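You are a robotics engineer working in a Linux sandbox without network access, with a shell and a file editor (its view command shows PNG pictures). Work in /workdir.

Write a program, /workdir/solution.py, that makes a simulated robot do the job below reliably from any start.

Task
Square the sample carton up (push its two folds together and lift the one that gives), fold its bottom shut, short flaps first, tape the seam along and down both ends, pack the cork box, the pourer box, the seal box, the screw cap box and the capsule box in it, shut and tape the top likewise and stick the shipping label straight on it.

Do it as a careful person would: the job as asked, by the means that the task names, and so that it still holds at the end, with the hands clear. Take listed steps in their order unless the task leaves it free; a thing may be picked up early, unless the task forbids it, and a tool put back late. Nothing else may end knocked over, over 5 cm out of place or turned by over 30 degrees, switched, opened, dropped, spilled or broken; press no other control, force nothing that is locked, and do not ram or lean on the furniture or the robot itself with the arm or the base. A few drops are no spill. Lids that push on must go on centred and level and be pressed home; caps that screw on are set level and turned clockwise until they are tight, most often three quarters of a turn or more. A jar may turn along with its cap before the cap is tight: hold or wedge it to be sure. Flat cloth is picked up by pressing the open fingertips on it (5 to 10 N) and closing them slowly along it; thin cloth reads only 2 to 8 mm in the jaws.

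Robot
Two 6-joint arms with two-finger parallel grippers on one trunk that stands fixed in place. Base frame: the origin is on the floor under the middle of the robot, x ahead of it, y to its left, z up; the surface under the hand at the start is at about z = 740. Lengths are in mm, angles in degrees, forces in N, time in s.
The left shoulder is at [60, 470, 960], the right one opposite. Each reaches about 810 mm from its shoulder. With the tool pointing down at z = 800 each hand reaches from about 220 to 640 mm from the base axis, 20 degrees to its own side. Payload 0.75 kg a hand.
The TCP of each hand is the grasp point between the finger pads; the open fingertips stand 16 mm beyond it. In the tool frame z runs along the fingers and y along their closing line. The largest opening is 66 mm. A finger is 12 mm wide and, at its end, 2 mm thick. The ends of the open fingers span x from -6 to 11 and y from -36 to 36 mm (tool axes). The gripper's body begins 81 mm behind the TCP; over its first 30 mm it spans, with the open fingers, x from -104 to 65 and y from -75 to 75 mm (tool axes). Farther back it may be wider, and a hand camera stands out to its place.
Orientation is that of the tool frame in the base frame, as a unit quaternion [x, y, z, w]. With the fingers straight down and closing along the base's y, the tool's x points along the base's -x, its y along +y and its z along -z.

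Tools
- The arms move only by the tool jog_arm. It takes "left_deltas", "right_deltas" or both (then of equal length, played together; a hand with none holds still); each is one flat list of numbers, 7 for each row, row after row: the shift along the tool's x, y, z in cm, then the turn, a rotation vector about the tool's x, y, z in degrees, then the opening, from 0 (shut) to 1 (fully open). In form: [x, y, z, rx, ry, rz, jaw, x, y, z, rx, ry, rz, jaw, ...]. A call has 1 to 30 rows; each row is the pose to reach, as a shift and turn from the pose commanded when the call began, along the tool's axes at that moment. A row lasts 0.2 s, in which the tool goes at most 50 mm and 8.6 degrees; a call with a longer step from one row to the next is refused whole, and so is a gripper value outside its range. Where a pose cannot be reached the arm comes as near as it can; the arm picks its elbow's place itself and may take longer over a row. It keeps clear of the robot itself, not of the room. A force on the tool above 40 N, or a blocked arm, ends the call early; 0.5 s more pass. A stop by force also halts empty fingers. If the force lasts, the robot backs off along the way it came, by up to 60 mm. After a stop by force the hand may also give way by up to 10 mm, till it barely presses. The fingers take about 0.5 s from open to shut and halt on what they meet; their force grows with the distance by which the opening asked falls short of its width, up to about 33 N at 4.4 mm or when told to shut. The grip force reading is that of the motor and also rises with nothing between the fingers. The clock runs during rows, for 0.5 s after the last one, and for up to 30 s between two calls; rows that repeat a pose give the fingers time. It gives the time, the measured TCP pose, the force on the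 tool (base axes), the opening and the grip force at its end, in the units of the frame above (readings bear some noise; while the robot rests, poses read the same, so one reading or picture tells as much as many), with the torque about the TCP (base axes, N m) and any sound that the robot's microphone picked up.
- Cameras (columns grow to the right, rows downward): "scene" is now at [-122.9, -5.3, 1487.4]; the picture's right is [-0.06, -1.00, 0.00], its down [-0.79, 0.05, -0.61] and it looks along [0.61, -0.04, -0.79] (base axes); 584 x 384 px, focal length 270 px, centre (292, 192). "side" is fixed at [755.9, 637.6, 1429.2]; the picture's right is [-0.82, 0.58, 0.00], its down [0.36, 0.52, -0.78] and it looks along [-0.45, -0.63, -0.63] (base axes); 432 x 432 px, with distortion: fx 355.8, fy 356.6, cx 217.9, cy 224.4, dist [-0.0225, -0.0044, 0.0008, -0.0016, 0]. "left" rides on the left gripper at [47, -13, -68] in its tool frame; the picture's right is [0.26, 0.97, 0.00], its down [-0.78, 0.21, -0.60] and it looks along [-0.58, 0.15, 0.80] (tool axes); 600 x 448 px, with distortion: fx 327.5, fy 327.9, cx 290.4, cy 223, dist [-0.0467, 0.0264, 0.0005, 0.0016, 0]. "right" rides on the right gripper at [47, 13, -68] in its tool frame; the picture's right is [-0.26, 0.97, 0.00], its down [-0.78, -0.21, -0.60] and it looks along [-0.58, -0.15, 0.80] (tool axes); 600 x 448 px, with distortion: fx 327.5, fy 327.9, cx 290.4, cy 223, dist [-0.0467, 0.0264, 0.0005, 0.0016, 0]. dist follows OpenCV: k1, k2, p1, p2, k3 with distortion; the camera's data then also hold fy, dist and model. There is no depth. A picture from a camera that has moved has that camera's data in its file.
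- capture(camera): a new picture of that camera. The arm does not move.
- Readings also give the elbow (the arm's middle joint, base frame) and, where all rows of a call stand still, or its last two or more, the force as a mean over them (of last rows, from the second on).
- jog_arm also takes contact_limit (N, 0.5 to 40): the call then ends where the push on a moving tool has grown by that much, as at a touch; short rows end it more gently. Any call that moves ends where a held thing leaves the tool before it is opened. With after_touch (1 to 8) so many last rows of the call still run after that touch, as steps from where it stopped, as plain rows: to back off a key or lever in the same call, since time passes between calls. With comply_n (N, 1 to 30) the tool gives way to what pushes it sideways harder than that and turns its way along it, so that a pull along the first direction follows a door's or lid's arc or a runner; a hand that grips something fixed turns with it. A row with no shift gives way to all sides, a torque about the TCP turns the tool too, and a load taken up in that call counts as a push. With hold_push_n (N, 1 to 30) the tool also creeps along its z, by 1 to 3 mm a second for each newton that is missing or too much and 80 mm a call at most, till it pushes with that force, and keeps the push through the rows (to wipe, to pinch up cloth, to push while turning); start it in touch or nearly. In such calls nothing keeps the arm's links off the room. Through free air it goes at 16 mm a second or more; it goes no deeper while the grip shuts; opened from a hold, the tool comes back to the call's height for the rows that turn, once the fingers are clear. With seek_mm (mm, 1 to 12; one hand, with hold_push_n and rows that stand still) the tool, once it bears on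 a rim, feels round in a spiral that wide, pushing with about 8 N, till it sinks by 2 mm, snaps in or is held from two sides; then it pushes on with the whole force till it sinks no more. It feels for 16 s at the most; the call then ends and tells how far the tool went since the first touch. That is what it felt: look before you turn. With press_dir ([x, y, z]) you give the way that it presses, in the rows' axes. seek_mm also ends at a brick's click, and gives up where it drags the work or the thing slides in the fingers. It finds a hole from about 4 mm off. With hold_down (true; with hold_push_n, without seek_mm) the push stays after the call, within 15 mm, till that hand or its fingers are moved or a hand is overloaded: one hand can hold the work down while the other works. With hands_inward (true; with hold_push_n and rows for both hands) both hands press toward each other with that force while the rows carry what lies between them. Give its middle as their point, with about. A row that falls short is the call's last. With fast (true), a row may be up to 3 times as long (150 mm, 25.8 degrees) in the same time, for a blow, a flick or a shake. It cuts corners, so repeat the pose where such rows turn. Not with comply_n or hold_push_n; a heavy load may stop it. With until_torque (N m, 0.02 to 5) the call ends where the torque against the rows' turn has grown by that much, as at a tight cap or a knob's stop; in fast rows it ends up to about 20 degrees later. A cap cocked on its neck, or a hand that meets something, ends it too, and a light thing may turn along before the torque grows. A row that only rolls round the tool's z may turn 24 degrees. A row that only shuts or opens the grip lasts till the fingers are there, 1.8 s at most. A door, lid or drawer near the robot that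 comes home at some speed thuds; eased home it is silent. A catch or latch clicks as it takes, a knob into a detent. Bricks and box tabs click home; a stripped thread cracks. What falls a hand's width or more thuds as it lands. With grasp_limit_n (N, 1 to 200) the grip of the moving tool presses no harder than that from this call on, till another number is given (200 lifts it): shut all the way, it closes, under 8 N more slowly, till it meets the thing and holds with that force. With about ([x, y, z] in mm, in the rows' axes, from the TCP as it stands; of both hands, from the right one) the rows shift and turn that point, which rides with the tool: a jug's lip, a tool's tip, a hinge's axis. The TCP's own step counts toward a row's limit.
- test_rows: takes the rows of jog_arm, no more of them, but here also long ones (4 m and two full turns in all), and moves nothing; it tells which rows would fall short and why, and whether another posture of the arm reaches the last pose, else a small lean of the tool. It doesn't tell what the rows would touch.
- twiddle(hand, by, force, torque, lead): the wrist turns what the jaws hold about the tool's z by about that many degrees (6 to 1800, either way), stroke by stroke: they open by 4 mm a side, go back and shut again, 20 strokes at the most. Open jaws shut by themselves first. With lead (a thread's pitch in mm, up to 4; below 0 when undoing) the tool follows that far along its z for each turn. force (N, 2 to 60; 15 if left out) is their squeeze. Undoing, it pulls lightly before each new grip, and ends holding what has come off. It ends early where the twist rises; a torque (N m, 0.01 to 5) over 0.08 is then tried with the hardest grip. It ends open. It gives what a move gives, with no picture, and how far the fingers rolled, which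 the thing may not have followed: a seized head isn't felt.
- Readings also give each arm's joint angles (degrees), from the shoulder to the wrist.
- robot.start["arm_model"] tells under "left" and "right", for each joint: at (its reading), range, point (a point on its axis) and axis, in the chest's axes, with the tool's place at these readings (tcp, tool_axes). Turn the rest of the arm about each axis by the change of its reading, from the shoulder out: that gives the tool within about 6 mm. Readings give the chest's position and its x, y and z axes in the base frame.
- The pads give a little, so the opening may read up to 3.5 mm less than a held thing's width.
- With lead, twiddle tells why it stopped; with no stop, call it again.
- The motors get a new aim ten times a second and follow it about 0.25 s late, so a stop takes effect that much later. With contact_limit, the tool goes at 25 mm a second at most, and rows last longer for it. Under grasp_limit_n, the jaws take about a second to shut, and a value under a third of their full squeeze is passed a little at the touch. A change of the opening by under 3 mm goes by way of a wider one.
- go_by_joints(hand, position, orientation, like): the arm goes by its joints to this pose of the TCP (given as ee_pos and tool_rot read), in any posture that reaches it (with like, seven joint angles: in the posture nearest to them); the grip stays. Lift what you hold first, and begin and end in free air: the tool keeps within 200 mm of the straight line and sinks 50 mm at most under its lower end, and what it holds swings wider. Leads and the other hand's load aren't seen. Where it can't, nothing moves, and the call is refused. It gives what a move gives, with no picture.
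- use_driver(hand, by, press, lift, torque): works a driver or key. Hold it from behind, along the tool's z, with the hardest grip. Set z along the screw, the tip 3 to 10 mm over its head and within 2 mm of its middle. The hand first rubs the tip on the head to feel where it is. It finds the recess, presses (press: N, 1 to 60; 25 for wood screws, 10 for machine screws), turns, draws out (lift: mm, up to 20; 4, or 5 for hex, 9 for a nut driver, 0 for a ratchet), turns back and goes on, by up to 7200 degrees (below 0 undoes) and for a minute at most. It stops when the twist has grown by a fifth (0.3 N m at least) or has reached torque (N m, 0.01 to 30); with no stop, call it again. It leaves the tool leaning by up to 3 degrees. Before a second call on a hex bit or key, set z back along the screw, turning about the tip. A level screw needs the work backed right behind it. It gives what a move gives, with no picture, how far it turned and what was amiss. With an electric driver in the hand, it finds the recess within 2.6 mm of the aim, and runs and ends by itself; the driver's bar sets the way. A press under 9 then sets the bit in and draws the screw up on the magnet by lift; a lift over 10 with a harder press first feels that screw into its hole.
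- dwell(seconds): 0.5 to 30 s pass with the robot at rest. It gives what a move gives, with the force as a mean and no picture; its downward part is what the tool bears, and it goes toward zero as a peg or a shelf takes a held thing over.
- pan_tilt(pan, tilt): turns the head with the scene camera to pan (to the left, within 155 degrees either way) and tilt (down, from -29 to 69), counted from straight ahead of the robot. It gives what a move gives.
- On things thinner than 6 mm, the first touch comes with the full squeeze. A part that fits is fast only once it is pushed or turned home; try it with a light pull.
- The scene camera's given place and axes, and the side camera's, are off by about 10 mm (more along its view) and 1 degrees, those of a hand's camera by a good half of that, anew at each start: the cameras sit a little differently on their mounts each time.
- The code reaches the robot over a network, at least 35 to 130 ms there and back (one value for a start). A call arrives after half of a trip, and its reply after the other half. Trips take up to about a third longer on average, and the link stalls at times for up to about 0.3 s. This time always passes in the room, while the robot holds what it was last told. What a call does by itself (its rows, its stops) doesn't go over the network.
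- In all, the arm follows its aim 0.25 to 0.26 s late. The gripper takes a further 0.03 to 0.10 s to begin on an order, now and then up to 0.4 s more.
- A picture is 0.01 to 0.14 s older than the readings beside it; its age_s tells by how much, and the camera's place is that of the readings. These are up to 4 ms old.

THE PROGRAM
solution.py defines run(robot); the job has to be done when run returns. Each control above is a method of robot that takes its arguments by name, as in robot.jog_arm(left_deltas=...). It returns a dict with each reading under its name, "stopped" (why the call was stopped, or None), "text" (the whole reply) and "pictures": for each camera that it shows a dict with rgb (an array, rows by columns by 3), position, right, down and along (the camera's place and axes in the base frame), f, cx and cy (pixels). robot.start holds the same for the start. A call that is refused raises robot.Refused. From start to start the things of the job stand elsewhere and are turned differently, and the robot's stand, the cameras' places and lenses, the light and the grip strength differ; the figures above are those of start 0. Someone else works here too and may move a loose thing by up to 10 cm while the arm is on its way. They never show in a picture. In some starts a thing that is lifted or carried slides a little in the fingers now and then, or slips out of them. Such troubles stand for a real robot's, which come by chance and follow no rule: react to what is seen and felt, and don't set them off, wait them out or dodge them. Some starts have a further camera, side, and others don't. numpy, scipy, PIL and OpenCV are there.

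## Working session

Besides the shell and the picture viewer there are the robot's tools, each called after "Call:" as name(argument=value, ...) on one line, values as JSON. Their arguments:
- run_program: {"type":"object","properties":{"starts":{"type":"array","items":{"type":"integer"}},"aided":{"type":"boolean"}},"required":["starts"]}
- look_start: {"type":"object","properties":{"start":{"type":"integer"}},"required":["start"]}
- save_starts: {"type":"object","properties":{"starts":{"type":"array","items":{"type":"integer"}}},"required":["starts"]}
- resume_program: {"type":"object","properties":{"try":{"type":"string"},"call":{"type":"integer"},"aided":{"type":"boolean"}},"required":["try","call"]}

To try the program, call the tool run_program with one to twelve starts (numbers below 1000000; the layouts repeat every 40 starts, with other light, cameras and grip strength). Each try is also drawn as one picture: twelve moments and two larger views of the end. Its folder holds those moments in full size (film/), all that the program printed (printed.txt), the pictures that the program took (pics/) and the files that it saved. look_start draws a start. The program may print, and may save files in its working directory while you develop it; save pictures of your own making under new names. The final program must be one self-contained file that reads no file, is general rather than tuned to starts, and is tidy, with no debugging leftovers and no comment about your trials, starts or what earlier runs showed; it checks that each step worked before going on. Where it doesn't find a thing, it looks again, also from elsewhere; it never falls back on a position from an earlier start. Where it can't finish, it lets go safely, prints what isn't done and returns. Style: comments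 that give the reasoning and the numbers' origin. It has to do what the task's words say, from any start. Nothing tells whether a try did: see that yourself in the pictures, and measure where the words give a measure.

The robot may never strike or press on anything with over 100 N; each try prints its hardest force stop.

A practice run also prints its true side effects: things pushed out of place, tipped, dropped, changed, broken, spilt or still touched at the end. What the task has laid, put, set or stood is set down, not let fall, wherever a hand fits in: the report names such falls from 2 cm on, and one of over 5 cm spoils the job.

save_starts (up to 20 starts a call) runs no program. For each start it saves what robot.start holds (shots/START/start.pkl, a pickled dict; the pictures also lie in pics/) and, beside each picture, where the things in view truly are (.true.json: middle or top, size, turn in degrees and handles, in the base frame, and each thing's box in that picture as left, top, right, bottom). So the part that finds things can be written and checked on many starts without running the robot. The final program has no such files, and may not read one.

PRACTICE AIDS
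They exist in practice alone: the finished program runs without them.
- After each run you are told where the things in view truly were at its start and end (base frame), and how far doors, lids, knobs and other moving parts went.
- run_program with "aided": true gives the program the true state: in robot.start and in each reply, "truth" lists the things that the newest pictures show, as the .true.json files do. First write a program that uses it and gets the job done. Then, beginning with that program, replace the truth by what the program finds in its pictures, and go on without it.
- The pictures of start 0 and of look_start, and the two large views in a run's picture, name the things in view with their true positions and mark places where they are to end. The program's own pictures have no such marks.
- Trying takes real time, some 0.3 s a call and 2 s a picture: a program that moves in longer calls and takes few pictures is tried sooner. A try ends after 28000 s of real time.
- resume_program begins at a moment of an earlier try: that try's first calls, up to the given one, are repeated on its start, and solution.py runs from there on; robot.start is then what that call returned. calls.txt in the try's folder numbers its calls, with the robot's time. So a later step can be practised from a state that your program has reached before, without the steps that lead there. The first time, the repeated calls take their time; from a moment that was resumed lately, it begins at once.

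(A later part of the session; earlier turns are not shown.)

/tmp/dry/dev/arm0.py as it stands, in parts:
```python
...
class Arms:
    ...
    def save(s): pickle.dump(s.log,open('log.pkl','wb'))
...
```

```bash
cd /workdir; cat src/job.py; tail -60 runs/111_start238/calls.txt | cut -c1-200; ls runs/111_start238/pics | grep png | tr '\n' ' '
```

```text
from label import *

# ---- The job ----

def near(x, y, yaw, xs, ys, yaws):
    """Places around this one, the nearest first."""
    steps = sorted(product(xs, ys, yaws), key=lambda d: np.hypot(d[0], d[1]) + 3 * abs(d[2]))
    return [np.add([x, y, yaw], d) for d in steps]

def low_points(poses, opening):
    """Where the hand comes low enough to meet a box (40 mm high)."""
    P = np.vstack([apply(T, hand_points(opening)) for T in poses])
    return P[P[:, 2] < TABLE + 55]

def swept(C, carry, step, margin=0):
    """The points through which the carton passes in a carry."""
    shell = apply(inv(middle(C)), skin([(T, np.add(size, 2 * margin)) for T, size in C.blocks()], step))
    return np.vstack([apply(M, shell) for M in carry.frames])

class Job(Labeller):
    def fixtures(self):
        """The things that have to stay where they are. The boxes can be set aside, so the plans leave them out."""
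        return Blocks([block for name in ("gun", "label", "leaflet") for block in self.things[name]])

    def rate_taping(self, x, floor):
        """Here the carton is taped both ways up, and its top flaps are folded."""
        C, room = Carton(*x, BOTTOM_UP), self.room(["flat carton", "carton", "gun", *BOXES])
        value = min(self.fixtures().distance(skin(C.blocks(), 40)) - 15, self.inside_table(C.at(-LENGTH / 2, -WIDTH / 2, 0)) / 5 + 14)
        gun, upright = np.vstack([hand_points(22), apply(inv(GUN_HUNG), skin(GUN, 40))]), Carton(*x, UPRIGHT)
        checks = [lambda D=D: self.rate("right", taping_poses(D), gun, room, floor) + 6 for D in (C, upright)]
        checks += [lambda: self.rate("left", poses_of(pressing_way(C)), hand_points(66), room, floor)]
        checks += [lambda h=h: self.best_flap_style(upright, h, room)[0] for h in HANDS]
        return least(value, floor, checks + [lambda: self.rate_carries([(upright, shifting(upright, upright))], 99, floor) + 4])

    def rate_carries(self, carries, value, floor):
        room = self.room(["flat carton", "carton", *BOXES])
        checks = [lambda c=c: self.fixtures().distance(swept(*c, 40)) - 10 for c in carries]
        return least(value, floor, checks + [lambda c=c, h=h: best_of(*self.carry_options(h, *c, room))[0] for c in carries for h in HANDS])

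    def to_taping(self, C):
        return shifting(C, self.taping)

    def rate_folding(self, x, floor):
        """Here its bottom flaps are folded, and later it is turned over."""
        C, room = Carton(*x, BOTTOM_UP, SPRUNG), self.room(["flat carton", "carton", *BOXES])
        value = least(self.inside_table(C.at(0, -WIDTH / 2, 0)), floor, [lambda h=h: self.best_flap_style(C, h, room)[0] for h in HANDS])
        taped = C.folded(*SHUT)
        value = min(value, self.fixtures().distance(swept(taped, overturning(taped, Carton(*x, UPRIGHT)), 40)) - 8)
        return self.rate_carries([(C, self.to_taping(C))], value, floor)

    def packing_carries(self, x):
        """x: the packing place, and whether the carton goes there while it is turned over or only afterwards."""
        taped, packing = self.folding.folded(*SHUT), Carton(*x[:3], UPRIGHT)
        landing = packing if x[3] else packing.placed(x[0], self.folding.y, self.folding.yaw)
        return [(taped, overturning(taped, landing)), (packing, self.to_taping(packing))] + [(landing, shifting(landing, packing))] * (not x[3])

    def rate_packing(self, x, floor):
        """The left hand reaches the far slots if the carton's middle is within about 600 mm of its shoulder."""
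        C, reach = Carton(*x[:3], UPRIGHT), (612 - np.hypot(*(x[:2] - SHOULDER["left"][:2]))) / 3
        return self.rate_carries(self.packing_carries(x), min(self.inside_table(C.at(0, -40, 0)), reach), floor)

    def lay_out(self):
        """Choose where the carton is taped, folded and packed, and gather the points near the table that it and the left hand
        will pass. Each search begins where, by the arms' kinematics, that step has the most reserve on an empty table."""
        places = near(370, -190, -49, range(-15, 46, 15), range(-20, 41, 10), range(-6, 7, 3))
        self.taping = Carton(*self.choose("tape the carton", places, self.rate_taping, 10), BOTTOM_UP)
        places = near(360, -130, -90, range(-30, 61, 15), range(-30, 31, 15), (-5, 0, 5))
        self.folding = Carton(*self.choose("fold the carton", places, self.rate_folding, 10), BOTTOM_UP)
        places = near(355, -40, -77, range(-45, 46, 15), range(-30, 46, 15), (-8, 0, 8))
        x = self.choose("pack the carton", [np.r_[place, direct] for direct in (1, 0) for place in places], self.rate_packing, 5)
        self.packing, self.landing = Carton(*x[:3], UPRIGHT), self.packing_carries(x)[0][1].result
        room, points = self.room(["flat carton", *BOXES]), []
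        for C, carry in [(self.folding, self.to_taping(self.folding)), *self.packing_carries(x)]:
            P, style = swept(C, carry, 25, 15), best_of(*self.carry_options("left", C, carry, room))[1]
            points += [P[P[:, 2] < TABLE + 50], low_points(poses_of(carry_way("left", carry, *style)), 66)]
        self.keep_out = self.later = np.vstack(points)
        self.gun_home, self.gape = self.where["gun"], 2.0

    def make_room(self):
        """Set the boxes aside that are in the way, and drag the flat carton to where both hands can work on it."""
        x, reserve = self.flat_place()
        for _ in range(4):
            now, room = self.where["flat carton"], self.room(["flat carton", *BOXES])
            if travel(now, x) < 4 or self.rate_flat(now, -99) > max(reserve - 5, 0):
                x = now
            F, footprints = on_table(x), [skin(bulk("flat carton", y), 25) for y in np.linspace(now, x, 5)]
            ways = [(fold_way(F, "left", self.best_fold(F, "left", room)[1]), 0), (poses_of(raise_way(F, self.folding, "left", self.best_raise(F, "left", room)[1])), 66)]
            self.keep_out = np.vstack([self.later, *footprints, *(low_points(*way) for way in ways)])
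            self.clear()
            if x is now:
                return
            self.drag(x)

    def look_round(self, *other_flaps):
        """See what has been moved meanwhile."""
        views = [self.view("scene")]
        for name in ("gun", "label", *BOXES):
            if name in self.things or name in BOXES and name in self.where:
                self.spot(name, views, 0.6)
        if self.carton:
            self.follow_carton(views, *other_flaps)
        else:
            (self.follow_lying if self.gape > 10 else self.follow_flat)(views)
        for name in set(BOXES) & set(self.where) - set(self.things):
            self.retrieve(name)

    def withdraw(self):
        """Set a box that is still in the jaws down where it was taken, let go of all else and park the arms."""
        for h, (name, way) in list(self.holding.items()):
            with suppress(Stuck):
                self.release(h, name, [shifted(T, 2 * UP) for T in way[::-1]])
                self.put(name, self.where[name])
        self.holding.clear()
        self.let_go()
        self.park()

    def persist(self, step, tries=3, other_flaps=()):
        """Do a step; where it gets stuck, let go, see how things lie now (the flaps also in these ways) and begin it again."""
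        for left in reversed(range(tries)):
            try:
                return step()
            except Stuck as trouble:
                if not left:
                    raise
                self.note("trouble", trouble, None)
                print(f"Trying again, as {trouble}.")
                self.withdraw()
                self.look_round(*other_flaps)

    def try_to(self, step):
        """Like persist, for a step without which the job may still go on."""
        try:
            self.persist(step, 2)
        except Stuck as trouble:
            print(f"Going on, although {trouble}.")
            self.withdraw()

    def square(self):
        def once():
            while self.gape < 30:
                height = next(heights, None)
                if not height:
                    raise Stuck("the flat carton does not open")
                self.make_room()
                self.open_up(height)
            self.stand_up()

        # The right fold's notch lies about 10 mm over the table; further tries go a little above and below that.
        heights = iter((10.5, 10.5, 11, 10, 11.5, 10.5, 9.5, 12))
        self.persist(once, 5)
        self.keep_out = self.later

    def move_carton(self, make):
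        def once():
            self.clear()
            self.carry(make)

        self.look_round()
        self.persist(once)

    def close_bottom(self):
        self.persist(lambda: self.shut_flaps(self.folding), 2)
        self.move_carton(self.to_taping)

    def close_top(self):
        self.move_carton(self.to_taping)
        self.persist(lambda: self.shut_flaps(self.taping), 2)

    def strayed(self):
        """Folding pushes the carton along. Whether it now stands too far off the taping place, or beyond the right arm's reach."""
        C, there = self.carton, [self.taping.x, self.taping.y, self.taping.yaw]
        now, planned = (self.ease("right", taping_poses(D)) for D in (C, C.placed(*there)))
        return travel([C.x, C.y, C.yaw], there) > 25 or now < min(3, planned - 4)

    def seal(self):
        """Tape the upper seam, again if the pictures show a bare stretch, and see that the gun ends where it lay."""
        def once():
            if "gun" not in self.things:
                self.try_to(self.recover_gun)
            if self.carton.flaps == SHUT and not self.bare_stretches():
                return
            if self.strayed():
                self.try_to(lambda: self.carry(self.to_taping))
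            self.press_shut()
            with ExitStack() as afterwards:
                afterwards.callback(self.lift_left)
                self.spot_carton([self.peek("right", self.carton.at(60, 0, -30), (260, 400)), self.view("scene")])
                self.take_gun()
                afterwards.callback(self.put_gun_back)
                self.tape(next(asides))
            self.follow_carton([self.view("scene")], SPRUNG)
            bare = self.bare_stretches()
            if bare:
                raise Stuck("the tape does not take on the " + " and the ".join(bare))

        def tidy_up():
            if "gun" not in self.things:
                self.recover_gun()
            if travel(self.where["gun"], self.gun_home) > 40:
                self.take_gun()
                self.put_gun_back()

        asides = iter((0, 4, -6, 8, 0))
        self.persist(once, 5, (SHUT, SPRUNG))
        # Tape that shows all along the seam is surer proof that the flaps are down than their outline is.
        self.place(self.carton.folded(*SHUT))
        self.try_to(tidy_up)

    def turn_over(self):
        """At the taping place the left wrist would flip in the turn, so the carton first goes back to the folding place."""
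        self.move_carton(lambda C: shifting(C, self.folding))
        self.move_carton(lambda C: (overturning if C.rim == BOTTOM_UP else shifting)(C, self.landing))
        if self.landing.y != self.packing.y:
            self.move_carton(lambda C: shifting(C, self.packing))

    def fill(self):
        def once():
            if not all(self.slot_plan(name, self.carton)[2] for name in BOXES if name in self.where):
                self.carry(lambda C: shifting(C, self.packing))
            self.park("right")
            for name in BOXES:
                if name in self.where:
                    self.pack(name)

        self.persist(once, 6)

    def label(self):
        """Try again as long as the label has stayed on its feeder."""
        def once():
            self.stick_label(self.take_label())
            self.park("left")
            return self.label_turn()

        for _ in range(3):
            self.look_round()
            turned = self.persist(once)
            self.park()
            if turned is not None or self.spot("label", [self.view("scene")], 0.6) is None:
                break
        if turned is None or abs(turned) > 8:
            raise Stuck("the label is not on the carton" if turned is None else f"the label lies {turned:.0f} degrees askew")

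def run(robot):
    job = Job(robot)
    steps = [("find the things", job.survey), ("plan the work", job.lay_out), ("square the carton up", job.square), ("fold its bottom shut", job.close_bottom),
             ("tape the bottom", job.seal), ("turn the carton over", job.turn_over), ("pack the boxes", job.fill), ("shut the top", job.close_top),
             ("tape the top", job.seal), ("stick the label on", job.label)]
    for k, (_, step) in enumerate(steps):
        try:
            step()
        except Exception as trouble:
            # Whatever has gone wrong, the hands must not be left holding or pressing anything.
            with suppress(Exception):
                job.withdraw()
            print(f"Stopped, as {trouble}. Not done: " + ", ".join(what for what, _ in steps[k:]) + ".")
            return
    print("The carton is packed, taped and labelled.")
133 275.9 s jog_arm
134 276.9 s jog_arm
135 276.9 s capture
136 277.0 s capture
137 278.1 s jog_arm
138 278.1 s capture
139 278.2 s capture
140 280.1 s jog_arm
141 281.9 s jog_arm
142 284.2 s jog_arm
143 288.4 s jog_arm
144 289.8 s jog_arm
145 296.1 s jog_arm
146 296.1 s capture
147 307.3 s jog_arm
148 308.2 s jog_arm
149 309.2 s jog_arm
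150 309.2 s capture
151 309.3 s capture
152 311.2 s jog_arm
153 313.0 s jog_arm
154 315.4 s jog_arm
155 319.2 s jog_arm
156 320.6 s jog_arm
157 326.9 s jog_arm
158 326.9 s capture
159 338.2 s jog_arm
160 340.8 s jog_arm
161 341.7 s jog_arm
162 342.7 s jog_arm
163 343.7 s jog_arm
164 343.7 s capture
165 343.8 s capture
166 345.5 s jog_arm
167 345.6 s capture
168 345.7 s capture
169 351.0 s jog_arm
170 352.0 s jog_arm
171 352.0 s capture
172 352.1 s capture
173 354.2 s jog_arm
174 354.3 s capture
175 354.4 s capture
176 356.5 s jog_arm
177 356.6 s capture
178 356.6 s capture
179 359.4 s jog_arm
180 359.4 s capture
181 359.6 s capture
182 366.4 s jog_arm
183 372.9 s jog_arm
184 373.0 s capture
185 373.1 s capture
186 374.9 s jog_arm
187 376.7 s jog_arm
188 379.1 s jog_arm
189 382.5 s jog_arm
190 383.8 s jog_arm
191 390.5 s jog_arm
192 392.4 s jog_arm
000_left.png 000_right.png 000_scene.png 000_side.png 001_left.png 002_right.png 007_scene.png 009_left.png 012_left.png 014_left.png 017_left.png 019_left.png 022_left.png 025_left.png 030_left.png 032_left.png 035_left.png 039_right.png 042_right.png 044_right.png 047_right.png 051_right.png 054_right.png 056_right.png 059_right.png 061_right.png 064_right.png 070_left.png 072_left.png 075_scene.png 078_scene.png 079_left.png 089_scene.png 090_left.png 093_scene.png 094_left.png 103_scene.png 104_left.png 106_scene.png 107_left.png 117_scene.png 118_left.png 126_scene.png 127_right.png 136_scene.png 140_scene.png 141_right.png 143_right.png 144_scene.png 147_scene.png 148_right.png 157_scene.png 161_scene.png 162_right.png 164_scene.png 165_right.png 173_scene.png 177_scene.png 178_right.png 186_scene.png 192_scene.png 193_right.png 195_right.png 196_scene.png 199_scene.png 200_right.png 202_right.png 203_scene.png 205_right.png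 206_scene.png 208_right.png 209_scene.png 212_scene.png 213_right.png 
```

View /workdir/runs/111_start238/film.png

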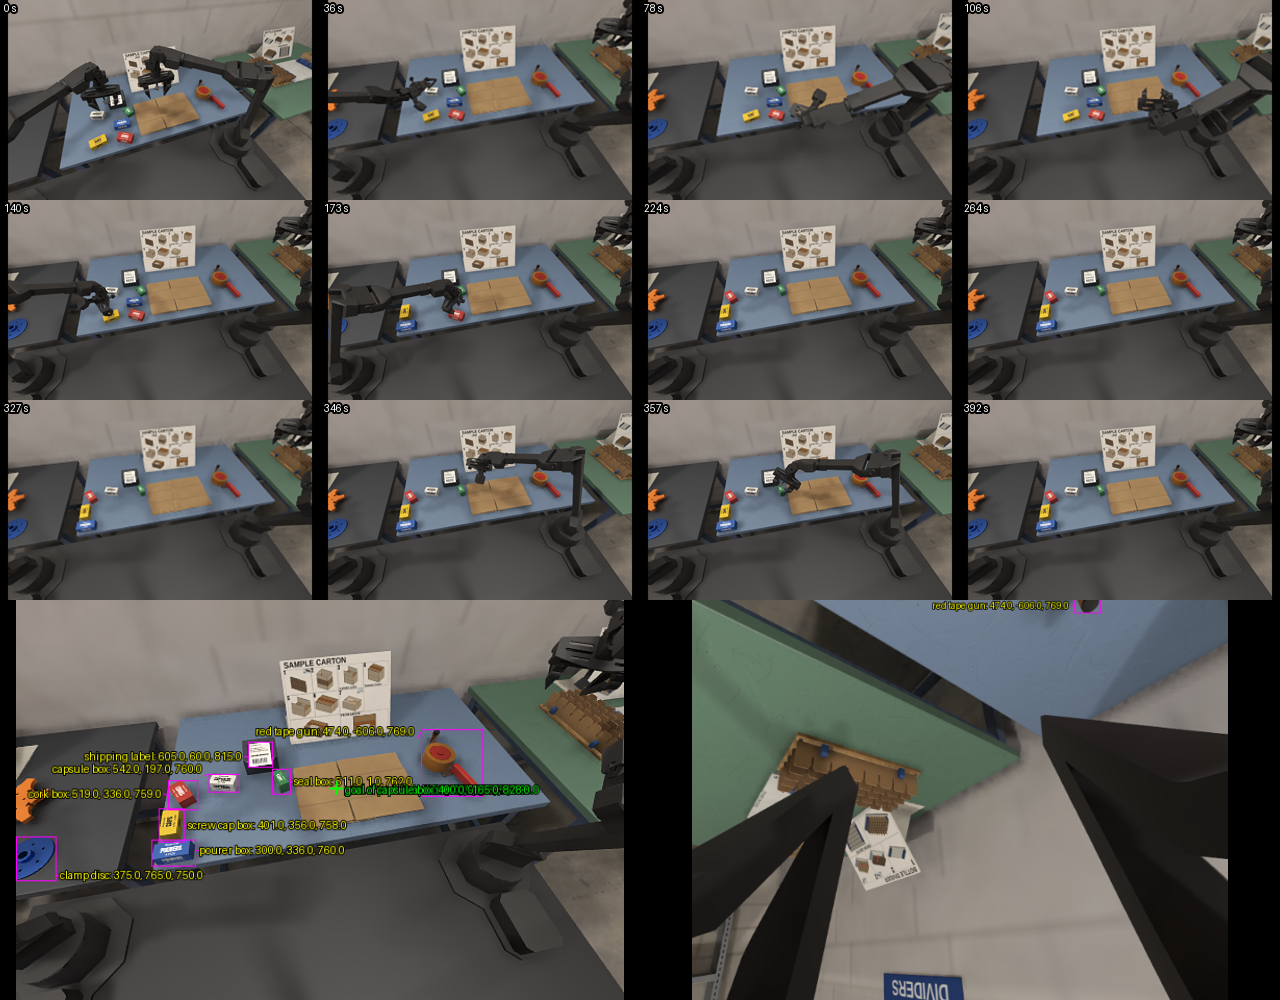

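View /workdir/runs/111_start262/film.png

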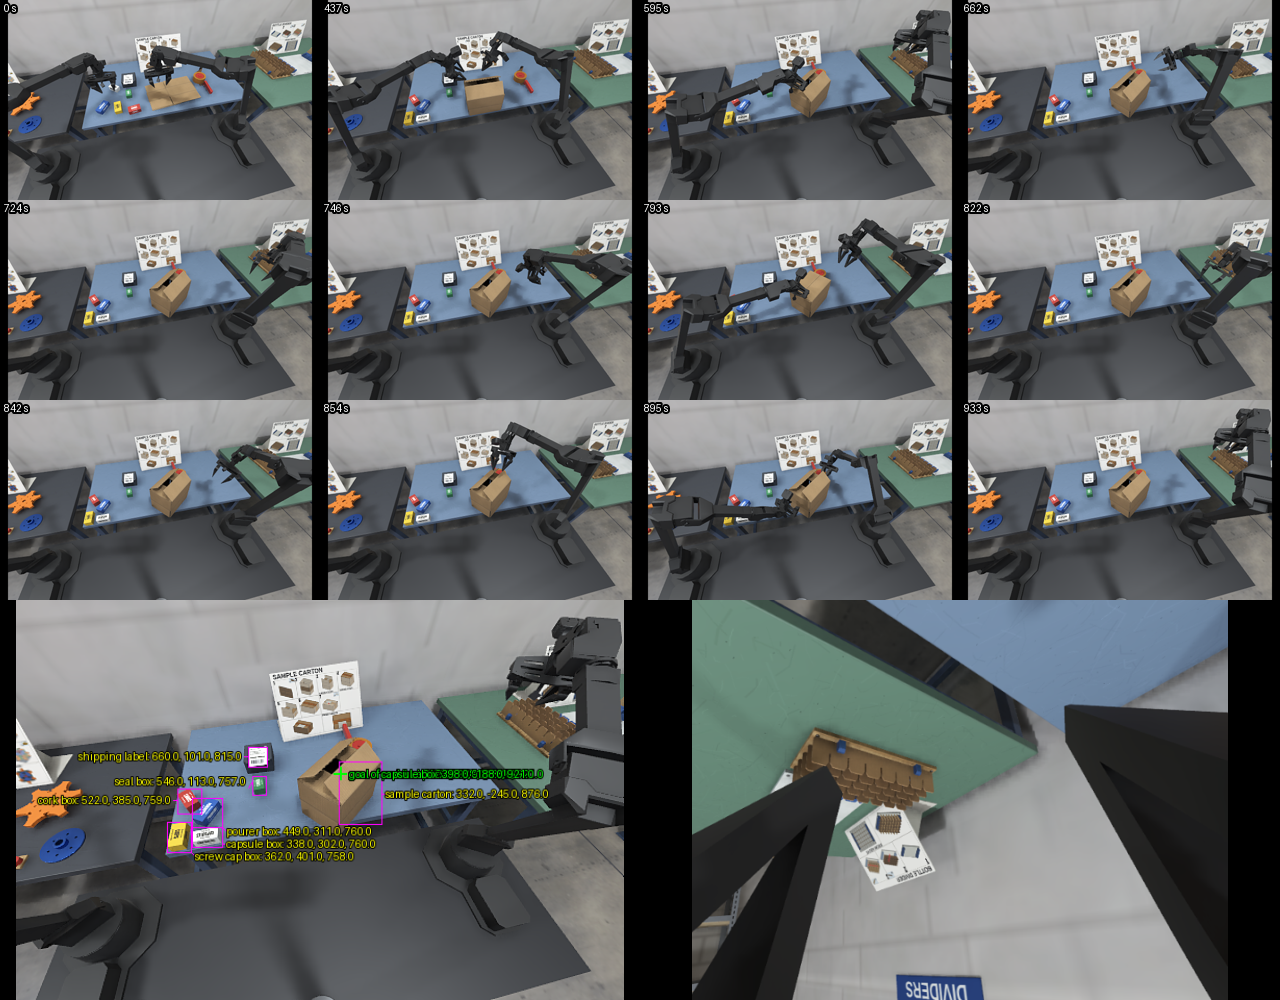

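```bash
cd /workdir; cat src/shapes.py; P=runs/111_start238/pics; python tools/mont.py tmp/a.png 3 0.8 $P/118_left.png $P/127_right.png $P/141_right.png $P/143_right.png $P/148_right.png $P/162_right.png $P/165_right.png $P/178_right.png $P/213_right.png; ls runs/111_start262/pics | grep png | tr '\n' ' '; grep -n "" runs/111_start262/calls.txt | sed -n 330,380p | cut -c1-100 | tr '\n' ';'
```

```text
from sight import *

# ---- The things ----

CARDBOARD = ("card", "tape")
# Height of the lying carton's lower folds, which hinge on the inside of the card.
HINGE = 3.7

def lying_blocks(angle):
    """The carton lying on a long wall, from that wall's middle, with its short walls at this angle (2 when flat). Inside it
    is 240 by 170. Each side makes two blocks: the wall, and a narrower, longer one for its flaps."""
    A, B, side = np.array([-120, 0, HINGE]), np.array([120, 0, HINGE]), 170 * np.array([cosd(angle), 0, sind(angle)])
    blocks = []
    for p, q, height in ((A, B, LONG_WALL), (B, B + side, SHORT_WALL), (B + side, A + side, LONG_WALL), (A + side, A, SHORT_WALL)):
        T = pose((p + q) / 2, ry(-np.arctan2(q[2] - p[2], q[0] - p[0]))) @ pose([0, 0, -2.1])
        blocks += [(T, [np.linalg.norm(q - p) + more, height + flaps, CARD]) for more, flaps in ((1.2, 0), (-5.2, 2 * FLAP))]
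    return blocks

def cardboard(blocks):
    return [Part(CARDBOARD, apply(T, cuboid(size))) for T, size in blocks]

def drum(x, y, radius, low, high):
    return np.array([[x + radius * cosd(a), y + radius * sind(a), z] for a in range(0, 360, 15) for z in (low, high)])

def ground(*patches):
    """Bare table that has to show beside a thing."""
    return [Part(("table",), corners(xs, ys, (0, 1))) for xs, ys in patches]

BOXES = {"cork": (90, 50, 38), "pourer": (100, 48, 40), "seal": (70, 45, 34), "screw cap": (92, 50, 36), "capsule": (85, 42, 40)}
BOX_COLOURS = {"cork": ("red",), "pourer": ("blue",), "seal": ("green",), "screw cap": ("yellow",), "capsule": ("white", "grey")}
LABEL = (114.0, 76.0)

# parts: what is seen of it; area and yaws: the part of the table where it is first looked for; around: what has to show
# beside it, which tells the three white things apart. The label lies 75 mm up on its feeder; of the leaflet, which leans
# back on a stand, only the lower edge is used; of the gun, the roll and the handle. The handle alone, counted from 20 mm
# before its end, is all that shows alike on whichever side the gun lies.
Thing = namedtuple("Thing", "parts area yaws around", defaults=((),))
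THINGS = {
    "flat carton": Thing(cardboard(lying_blocks(2)), ((200, 640), (-400, 120)), np.arange(-150, -29, 4)),
    "leaflet": Thing([Part(("white", "grey", *CARDBOARD), np.array([[x, y, z] for x, z in ((0, 0), (32, 60), (35, 66)) for y in (-210, 210)]), loose=(4, 5))],
                     ((520, 820), (-470, -80)), np.arange(-32, 33, 4), ground(((-40, -8), (-210, 210)), ((-20, 60), (225, 260)), ((-20, 60), (-260, -225)))),
    "label": Thing([Part(("white",), cuboid((*LABEL, 0.2)) + [0, 0, 75])], ((400, 780), (-150, 380)), np.arange(-78, 79, 6),
                   [Part(("dark", "grey"), corners(xs, ys, (70, 75))) for xs, ys in (((62, 84), (-55, 55)), ((-30, 80), (43, 58)), ((-30, 80), (-58, -43)))]),
    "gun": Thing([Part(("red", "yellow", *CARDBOARD), drum(-103, 61, 53.5, 5, 54)), Part(("red",), corners((-295, -163), (23, 45), (15, 43)))],
                 ((250, 850), (-850, -150)), np.arange(0, 360, 5)),
    "gun handle": Thing([Part(("red",), corners((-20, 112), (-12, 12), (11, 38)))], ((170, 750), (-900, -50)), np.arange(0, 360, 6),
                        [Part(("red", "yellow", *CARDBOARD), corners((140, 200), (-35, 35), (10, 45))),
                         *ground(((-70, -45), (-25, 25)), ((-20, 70), (50, 65)), ((-20, 70), (-65, -50)))]),
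    **{name: Thing([Part(BOX_COLOURS[name], cuboid(size) + [0, 0, size[2] / 2])], ((150, 760), (-330, 500)), np.arange(0, 180, 10),
                   ground(((-size[0], size[0]), (-size[0], size[0]))) * (name == "capsule")) for name, size in BOXES.items()}}

def gun_frame(x):
    """The gun lies on its side, 58 mm thick."""
    return on_table(x, 29) @ pose([0, 0, 0], np.diag([1, -1, -1]))

def bulk(name, x):
    """The blocks that a thing at (x, y, yaw) fills."""
    T = on_table(x)
    if name in BOXES:
        return [(on_table(x, BOXES[name][2] / 2), BOXES[name])]
    if name == "gun":
        return [(gun_frame(x) @ B, size) for B, size in GUN]
    if name == "gun handle":
        return [(T @ pose([46, 0, 25]), [132, 30, 50]), (T @ pose([205, 0, 50]), [190, 160, 100])]
    if name == "label":
        return [(T @ pose([26, 0, 37.5]), [120, 122, 75]), (T @ pose([0, 0, 73]), [*LABEL, 4])]
    if name == "leaflet":
        return [(T @ pose([0, 0, 0], ry(np.radians(26))) @ pose([45, 0, 152]), [94, 426, 304])]
    return [(T @ pose([85, 0, 7]), [412, 273, 14])]
000_left.png 000_right.png 000_scene.png 000_side.png 001_left.png 002_right.png 007_scene.png 010_left.png 012_left.png 015_left.png 018_left.png 020_left.png 023_left.png 025_left.png 028_left.png 033_left.png 035_left.png 041_right.png 043_right.png 046_right.png 048_right.png 052_right.png 055_right.png 059_right.png 061_right.png 064_right.png 066_right.png 072_left.png 074_left.png 076_scene.png 080_scene.png 081_left.png 093_scene.png 094_left.png 097_scene.png 098_left.png 110_scene.png 111_left.png 115_scene.png 116_left.png 120_scene.png 121_left.png 133_scene.png 134_left.png 145_scene.png 146_left.png 147_right.png 150_scene.png 151_left.png 152_right.png 162_scene.png 163_left.png 164_right.png 189_scene.png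 190_left.png 191_right.png 197_scene.png 198_left.png 199_right.png 205_scene.png 206_left.png 207_right.png 216_scene.png 217_left.png 218_right.png 223_scene.png 224_left.png 225_right.png 231_scene.png 232_left.png 233_right.png 258_scene.png 259_left.png 260_right.png 261_scene.png 265_scene.png 266_left.png 267_right.png 272_scene.png 273_left.png 274_right.png 279_scene.png 280_left.png 283_right.png 284_scene.png 290_scene.png 291_right.png 299_left.png 307_scene.png 308_scene.png 310_right.png 311_scene.png 313_right.png 314_scene.png 316_right.png 317_scene.png 319_right.png 320_scene.png 322_right.png 323_scene.png 325_right.png 326_scene.png 331_scene.png 332_scene.png 334_right.png 335_scene.png 337_right.png 338_scene.png 340_right.png 341_scene.png 343_right.png 344_scene.png 346_right.png 347_scene.png 349_right.png 350_scene.png 357_scene.png 358_left.png 361_right.png 362_scene.png 368_scene.png 369_scene.png 371_right.png 372_scene.png 374_right.png 375_scene.png 377_right.png 378_scene.png 380_right.png 381_scene.png 383_right.png 384_scene.png 386_right.png 387_scene.png 392_scene.png 393_scene.png 395_right.png 396_scene.png 398_right.png 399_scene.png 401_right.png 402_scene.png 404_right.png 405_scene.png 407_right.png 408_scene.png 410_right.png 411_scene.png 418_scene.png 419_left.png 424_scene.png 425_left.png 428_right.png 429_scene.png 435_scene.png 436_scene.png 438_right.png 439_scene.png 441_right.png 442_scene.png 444_right.png 445_scene.png 447_right.png 448_scene.png 450_right.png 451_scene.png 453_right.png 454_scene.png 459_scene.png 460_scene.png 462_right.png 463_scene.png 465_right.png 466_scene.png 468_right.png 469_scene.png 471_right.png 472_scene.png 474_right.png 475_scene.png 477_right.png 478_scene.png 487_scene.png 488_left.png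 491_right.png 492_scene.png 498_scene.png 499_scene.png 501_right.png 502_scene.png 504_right.png 505_scene.png 507_right.png 508_scene.png 510_right.png 511_scene.png 513_right.png 514_scene.png 516_right.png 517_scene.png 522_scene.png 523_scene.png 525_right.png 526_scene.png 528_right.png 529_scene.png 531_right.png 532_scene.png 534_right.png 535_scene.png 537_right.png 538_scene.png 540_right.png 541_scene.png 553_scene.png 554_left.png 555_right.png 560_scene.png 561_left.png 562_right.png 567_scene.png 568_left.png 571_right.png 572_scene.png 330:330 603.2 s jog_arm;331:331 603.3 s capture;332:332 603.5 s capture;333:333 606.5 s jog_arm;334:334 609.0 s jog_arm;335:335 611.4 s jog_arm;336:336 617.7 s jog_arm;337:337 621.4 s jog_arm;338:338 621.5 s capture;339:339 622.0 s capture;340:340 624.6 s jog_arm;341:341 624.7 s capture;342:342 624.8 s capture;343:343 626.6 s jog_arm;344:344 626.7 s capture;345:345 626.9 s capture;346:346 629.1 s jog_arm;347:347 629.2 s capture;348:348 629.4 s capture;349:349 631.4 s jog_arm;350:350 631.5 s capture;351:351 631.6 s capture;352:352 634.7 s jog_arm;353:353 634.8 s capture;354:354 634.9 s capture;355:355 637.3 s jog_arm;356:356 637.4 s capture;357:357 637.6 s capture;358:358 640.3 s jog_arm;359:359 642.3 s jog_arm;360:360 643.7 s jog_arm;361:361 647.4 s jog_arm;362:362 647.5 s capture;363:363 647.9 s capture;364:364 651.3 s jog_arm;365:365 651.4 s capture;366:366 651.5 s capture;367:367 653.8 s jog_arm;368:368 653.9 s capture;369:369 654.0 s capture;370:370 655.8 s jog_arm;371:371 655.9 s capture;372:372 656.0 s capture;373:373 658.0 s jog_arm;374:374 658.1 s capture;375:375 658.3 s capture;376:376 661.4 s jog_arm;377:377 661.5 s capture;378:378 661.6 s capture;379:379 663.6 s jog_arm;380:380 663.8 s capture;
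```

View /workdir/tmp/a.png

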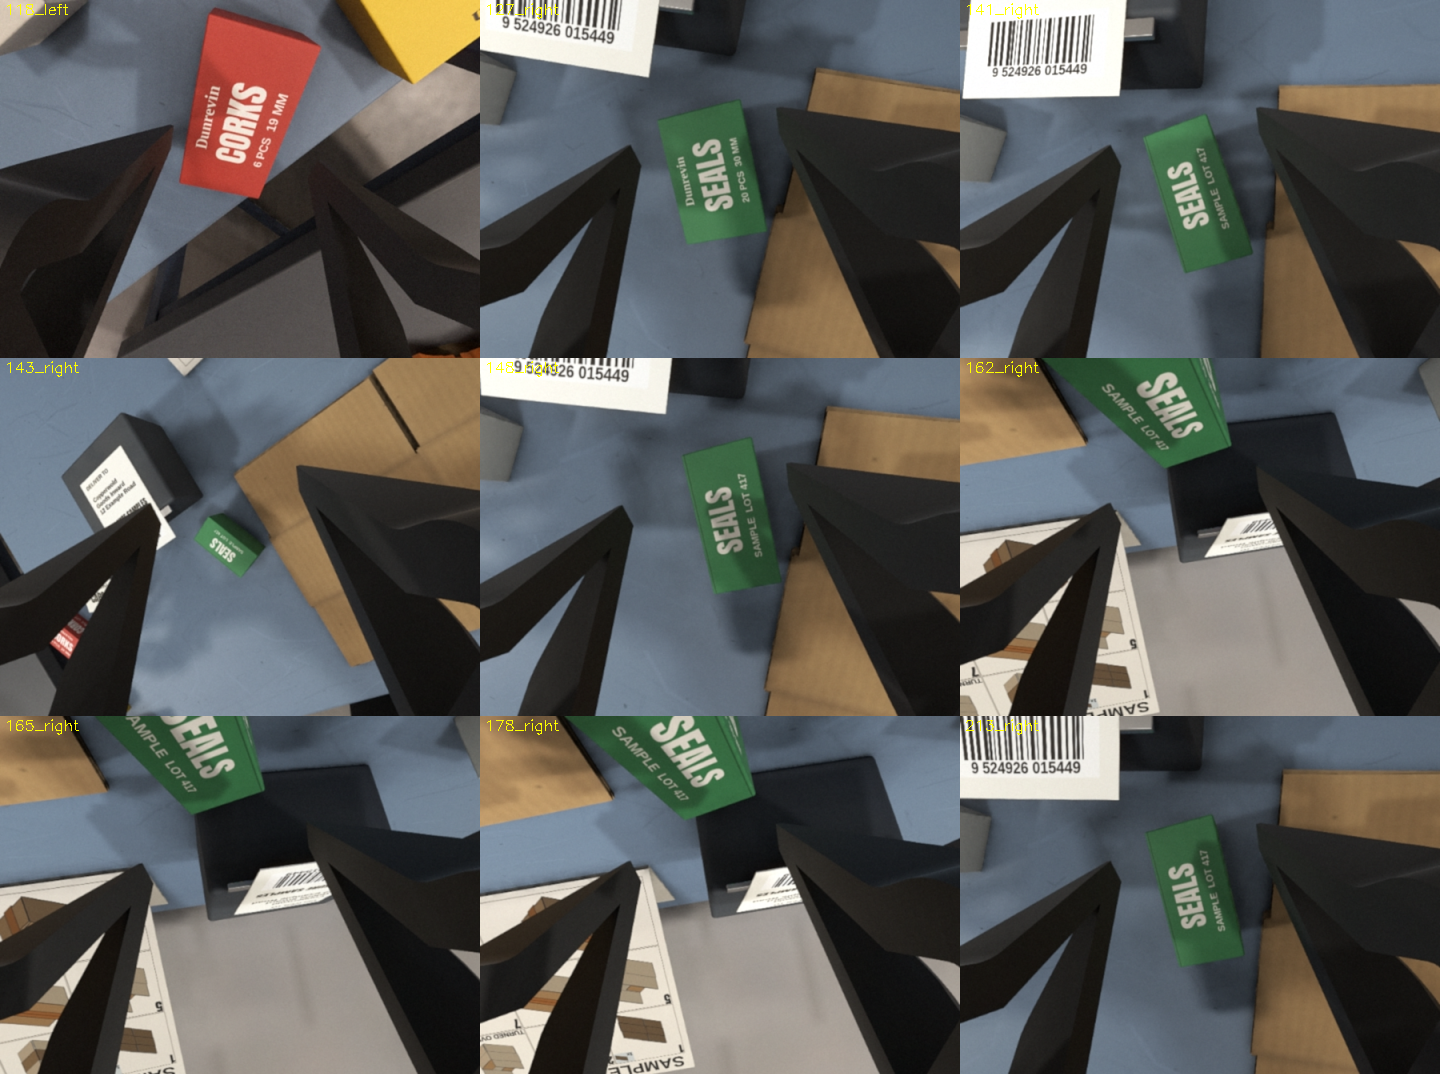

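```bash
cd /workdir; P=runs/111_start262/pics; python tools/mont.py tmp/a.png 3 0.8 $P/290_scene.png $P/299_left.png $P/307_scene.png $P/310_right.png $P/313_right.png $P/316_right.png $P/319_right.png $P/322_right.png $P/361_right.png; sed -n 300,331p runs/111_start262/calls.txt | tr '\n' ';'; sed -n 240,310p src/handle.py; grep -n "LONG_WALL\|SHORT_WALL\|^GUN\|^FLAP\|UPRIGHT" src/body.py | head
```

```text
300 559.1 s jog_arm;301 559.2 s capture;302 559.5 s capture;303 563.1 s jog_arm;304 563.2 s capture;305 563.4 s capture;306 565.2 s jog_arm;307 565.3 s capture;308 565.4 s capture;309 567.2 s jog_arm;310 567.3 s capture;311 567.5 s capture;312 570.5 s jog_arm;313 570.5 s capture;314 570.7 s capture;315 573.8 s jog_arm;316 573.9 s capture;317 574.0 s capture;318 576.5 s jog_arm;319 576.6 s capture;320 576.7 s capture;321 579.5 s jog_arm;322 581.9 s jog_arm;323 583.3 s jog_arm;324 587.4 s jog_arm;325 593.9 s jog_arm;326 594.9 s jog_arm;327 595.0 s capture;328 595.1 s capture;329 599.3 s jog_arm;330 603.2 s jog_arm;331 603.3 s capture;        return [u, v, z] - apply(inv(C.T), (self.tcp("right") @ inv(hold(share)))[:3, 3])

    def run_stage(self, stage):
        """The loaded arm strays by a centimetre or more, so most of each stage's error goes into the next one's aim (`bias`).
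        Toward the card it is the other way round: the push is as planned when the aim lies where the roller really is.
        A pressed roller is brought only slowly toward +v, since that drags the handle off the bracket."""
        stops, pressed = stage.stops, stage.stops[-1][3]
        held = np.abs(stage.face) * pressed
        for _ in range(4):
            lag = self.roll(stage.face, stops)
            self.watch(f"{stage.name} {stops[-1][0]} {stops[-1][1]} lag {lag.round()} bias {self.bias.round()}")
            slack, stops = (lag + self.bias) * held, stops[-1:]
            if stage.name == "over" and (self.pried() > 1.4 or lag[0] < -9):
                # It is still held at the carton's edge and has to go higher.
                self.bias = self.bias + [-5, 0, 10]
                continue
            if np.linalg.norm(lag) > 30 and stage.name != "cut":
                break
            self.bias = self.bias + np.minimum(0.8 * lag, [30, 3 if pressed else 30, 30]) * (1 - held) - np.clip(slack, -8, 8)
            if stage.name != "touch" or np.linalg.norm(slack) < 3.5 or self.pried() > 3.5:
                return
        if stage.name != "touch":
            raise Stuck("the tape gun's roller is caught")

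    def steady(self):
        """Once the tape holds the flaps, the left hand makes way for the gun and keeps the carton down from the side."""
        C, h = self.carton, "left"
        self.lead("the flap", left=[Stop(push=FREE), Stop(shifted(self.want(h), 25 * UP), jaw=0.0)], step=14)
        way = lambda o: [shifted(steadying(C, *o), z * UP) for z in (25, 3)]
        options = sorted(((-70, az, pitch, roll) for az in (-60, -50, -70) for pitch in (35, 45) for roll in (0, 180)),
                         key=lambda o: gap(way(o)[0], self.want(h))[1] > 120)
        above, on = way(self.choose("steady the carton", options, lambda o, floor: self.ease(h, way(o))))
        self.go(h, above)
        self.lead("the flap", left=[on, Stop(push=-10 * UP)], step=12)

    def tape(self, aside=0):
        """The gun can only slip in its seat toward -v, and on the walls no camera sees that; so there it aims a little toward +v."""
        self.lanes = {1: 3 + aside, 0: 0, -1: 6 + aside}
        self.go("right", gun_over(self.carton, 125, 45, 20) @ self.gun, pace=0.8)
        if not self.sight_gun(6):
            raise Stuck("the tape gun hangs askew")
        self.lead("the tape gun", right=[gun_over(self.carton, *stop) @ self.gun for stop in ((160, 20, 35), (165, -45, 45))], step=20)
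        self.bias, self.rock, self.handle_width = np.zeros(3), ROCK, self.opening("right")
        for stage in tape_way():
            if stage.stops[0][0] == -72:
                self.steady()
            self.run_stage(stage)

    def bare_stretches(self):
        """Look at the seam and both end walls; returns the names of those that show bare card where the tape belongs. The
        tape is 0.1 to 0.25 redder (log red/green) than the card beside it. On an end wall it must reach 40 mm down."""
        C, across = self.carton, np.r_[-8:9:4, -62:-44:4, 46:63:4]
        self.grip(left=1.0, right=1.0, hold=0)
        views = [self.peek(h, C.at(90 * SIDE[h], 0, -20), (250, 400), (SIDE[h] * C.u, UP)) for h in HANDS] + [self.view("scene")]
        self.follow_carton(views, SHUT, SPRUNG)
        C, bare = self.carton, []
        faces = {"seam": (UP, [(u, CARD / 2) for u in range(-110, 111, 10)]),
                 **{h + " end": (SIDE[h] * C.u, [(SIDE[h] * (LENGTH + CARD) / 2, z) for z in range(-12, -70, -7)]) for h in HANDS}}
        for name, (normal, stations) in faces.items():
            P, excess = np.array([[C.at(u, v, z) for v in across] for u, z in stations]), np.full(len(stations), -1.0)
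            for view in views:
                col, row, inside = view.pixels(P)
                seen, redness = inside & (view.kind[row, col] > 0), view.redness[row, col]
                if unit(view.T[:3, 3] - P.mean((0, 1))) @ normal > 0.25:
                    for k in np.flatnonzero(seen[:, :5].all(1) & (seen[:, 5:].sum(1) > 4)):
                        excess[k] = max(excess[k], np.median(redness[k, :5]) - np.median(redness[k, 5:][seen[k, 5:]]))
            self.note("tape " + name, (100 * excess).astype(int).tolist(), None)
            if np.count_nonzero(np.abs(excess[:5 if "end" in name else None]) < 0.04) > 1:
                bare.append(name)
        return bare
66:LONG_WALL, SHORT_WALL = 101.0, 94.0
68:BOTTOM_UP, UPRIGHT = FLAP + LONG_WALL, CARD / 2 + LONG_WALL
108:GUN = ([(pose([-229, -34, 0]), [132, 22, 28]), (pose([-26, -10, 0]), [60, 36, 56])]
```

View /workdir/tmp/a.png

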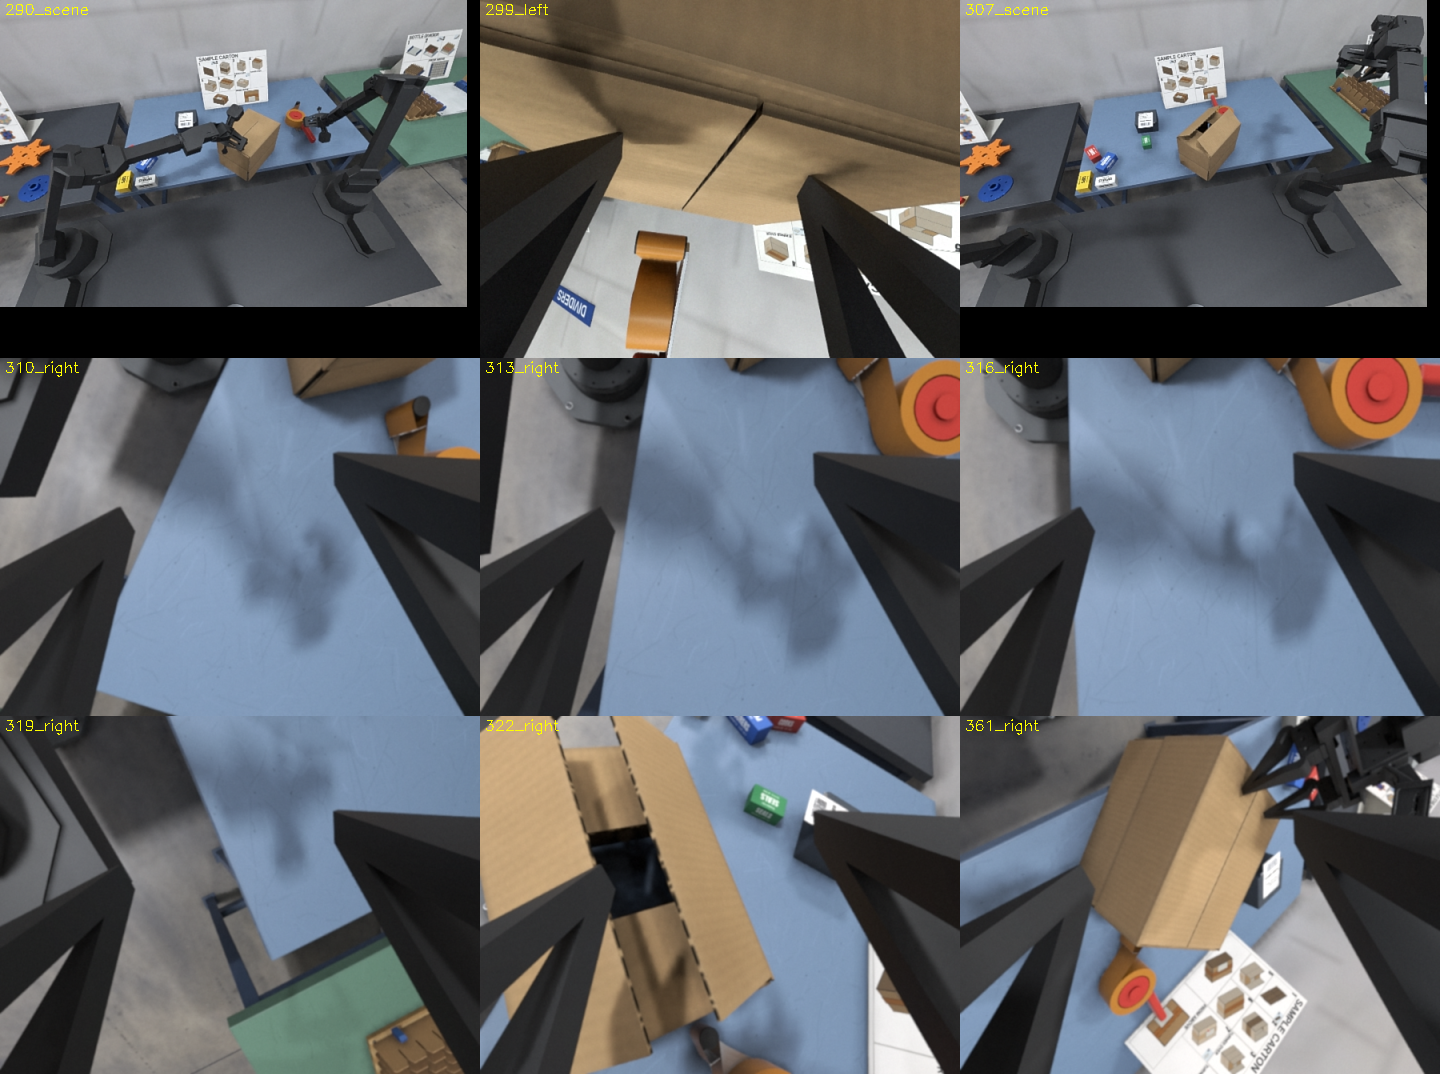

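```bash
cd /workdir; cat tmp/h242.py; cat > tmp/z.py <<'E'
from PIL import Image
import glob
P='runs/111_start262/pics/'
a=Image.open(P+'307_scene.png').crop((230,70,370,200)).resize((700,650),Image.LANCZOS)
b=Image.open(P+'361_right.png').crop((120,250,380,448)).resize((854,650),Image.LANCZOS)
o=Image.new('RGB',(1554,650)); o.paste(a,(0,0)); o.paste(b,(700,0)); o.save('tmp/a.png')
E
python tmp/z.py; cat runs/111_start262/pics/361_right.json | head -c 900; ls runs/111_start262/film; sed -n 100,109p src/body.py
```

```text
import sys,json; sys.path[:0]=['/workdir/dev']
from mock import *
from PIL import Image
A=Mock(2,True); casts={}
def V(n):
    p=json.load(open(f'runs/108_start242/pics/{n}.json')); p['rgb']=np.array(Image.open(f'runs/108_start242/pics/{n}.png').convert('RGB'))
    return View(p,stated(p),[PLATFORM],casts,'scene')
A.fit_carton=lambda *a: Job.fit_carton(A,*a)
for n in ('649_scene','629_scene','634_scene','640_scene','641_scene','657_scene'):
    v=V(n); print(n)
    A.place(Carton(418,-190,-49,UPRIGHT,SHUT))
    for f in (SHUT,SPRUNG): A.standing_fit([v],f)
    A.put('label',[655,110,0]); Job.spot(A,'label',[v],0.6)
{"position": [188.1, -400.5, 1138.2], "right": [0.1641, 0.6522, 0.7401], "down": [0.7216, -0.5909, 0.3607], "along": [0.6725, 0.4749, -0.5676], "f": 327.5, "cx": 290.4, "cy": 223.0, "fy": 327.9, "dist": [-0.0467, 0.0264, 0.0005, 0.0016, 0], "model": "radial", "age_s": 0.034}00_0s.png
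01_437s.png
02_595s.png
03_662s.png
04_724s.png
05_746s.png
06_793s.png
07_822s.png
08_842s.png
09_854s.png
10_895s.png
11_933s.png
            H, width, depth = self.hinge(k), (WIDTH, LENGTH)[k > 1], self.rim - 3.5 * (k < 2)
            out.append((H @ pose([0, 0, -depth / 2]), [width, CARD, depth]))
            out.append((H @ pose([0, 0, 0], rx(np.radians(-angle))) @ pose([0, 0, FLAP / 2]), [width - 4, CARD, FLAP]))
        return out

# Gun frame: origin in the roller's middle, x along the handle toward the roller, y to the side where the tape runs, z along
# the roller. The blocks are the handle, the head, and four that make up the roll.
ROLLER = 12.0
GUN = ([(pose([-229, -34, 0]), [132, 22, 28]), (pose([-26, -10, 0]), [60, 36, 56])]
       + [(pose([-103, -61, 0], yawed(a)), [99, 41, 58]) for a in (0, 45, 90, 135)])
```

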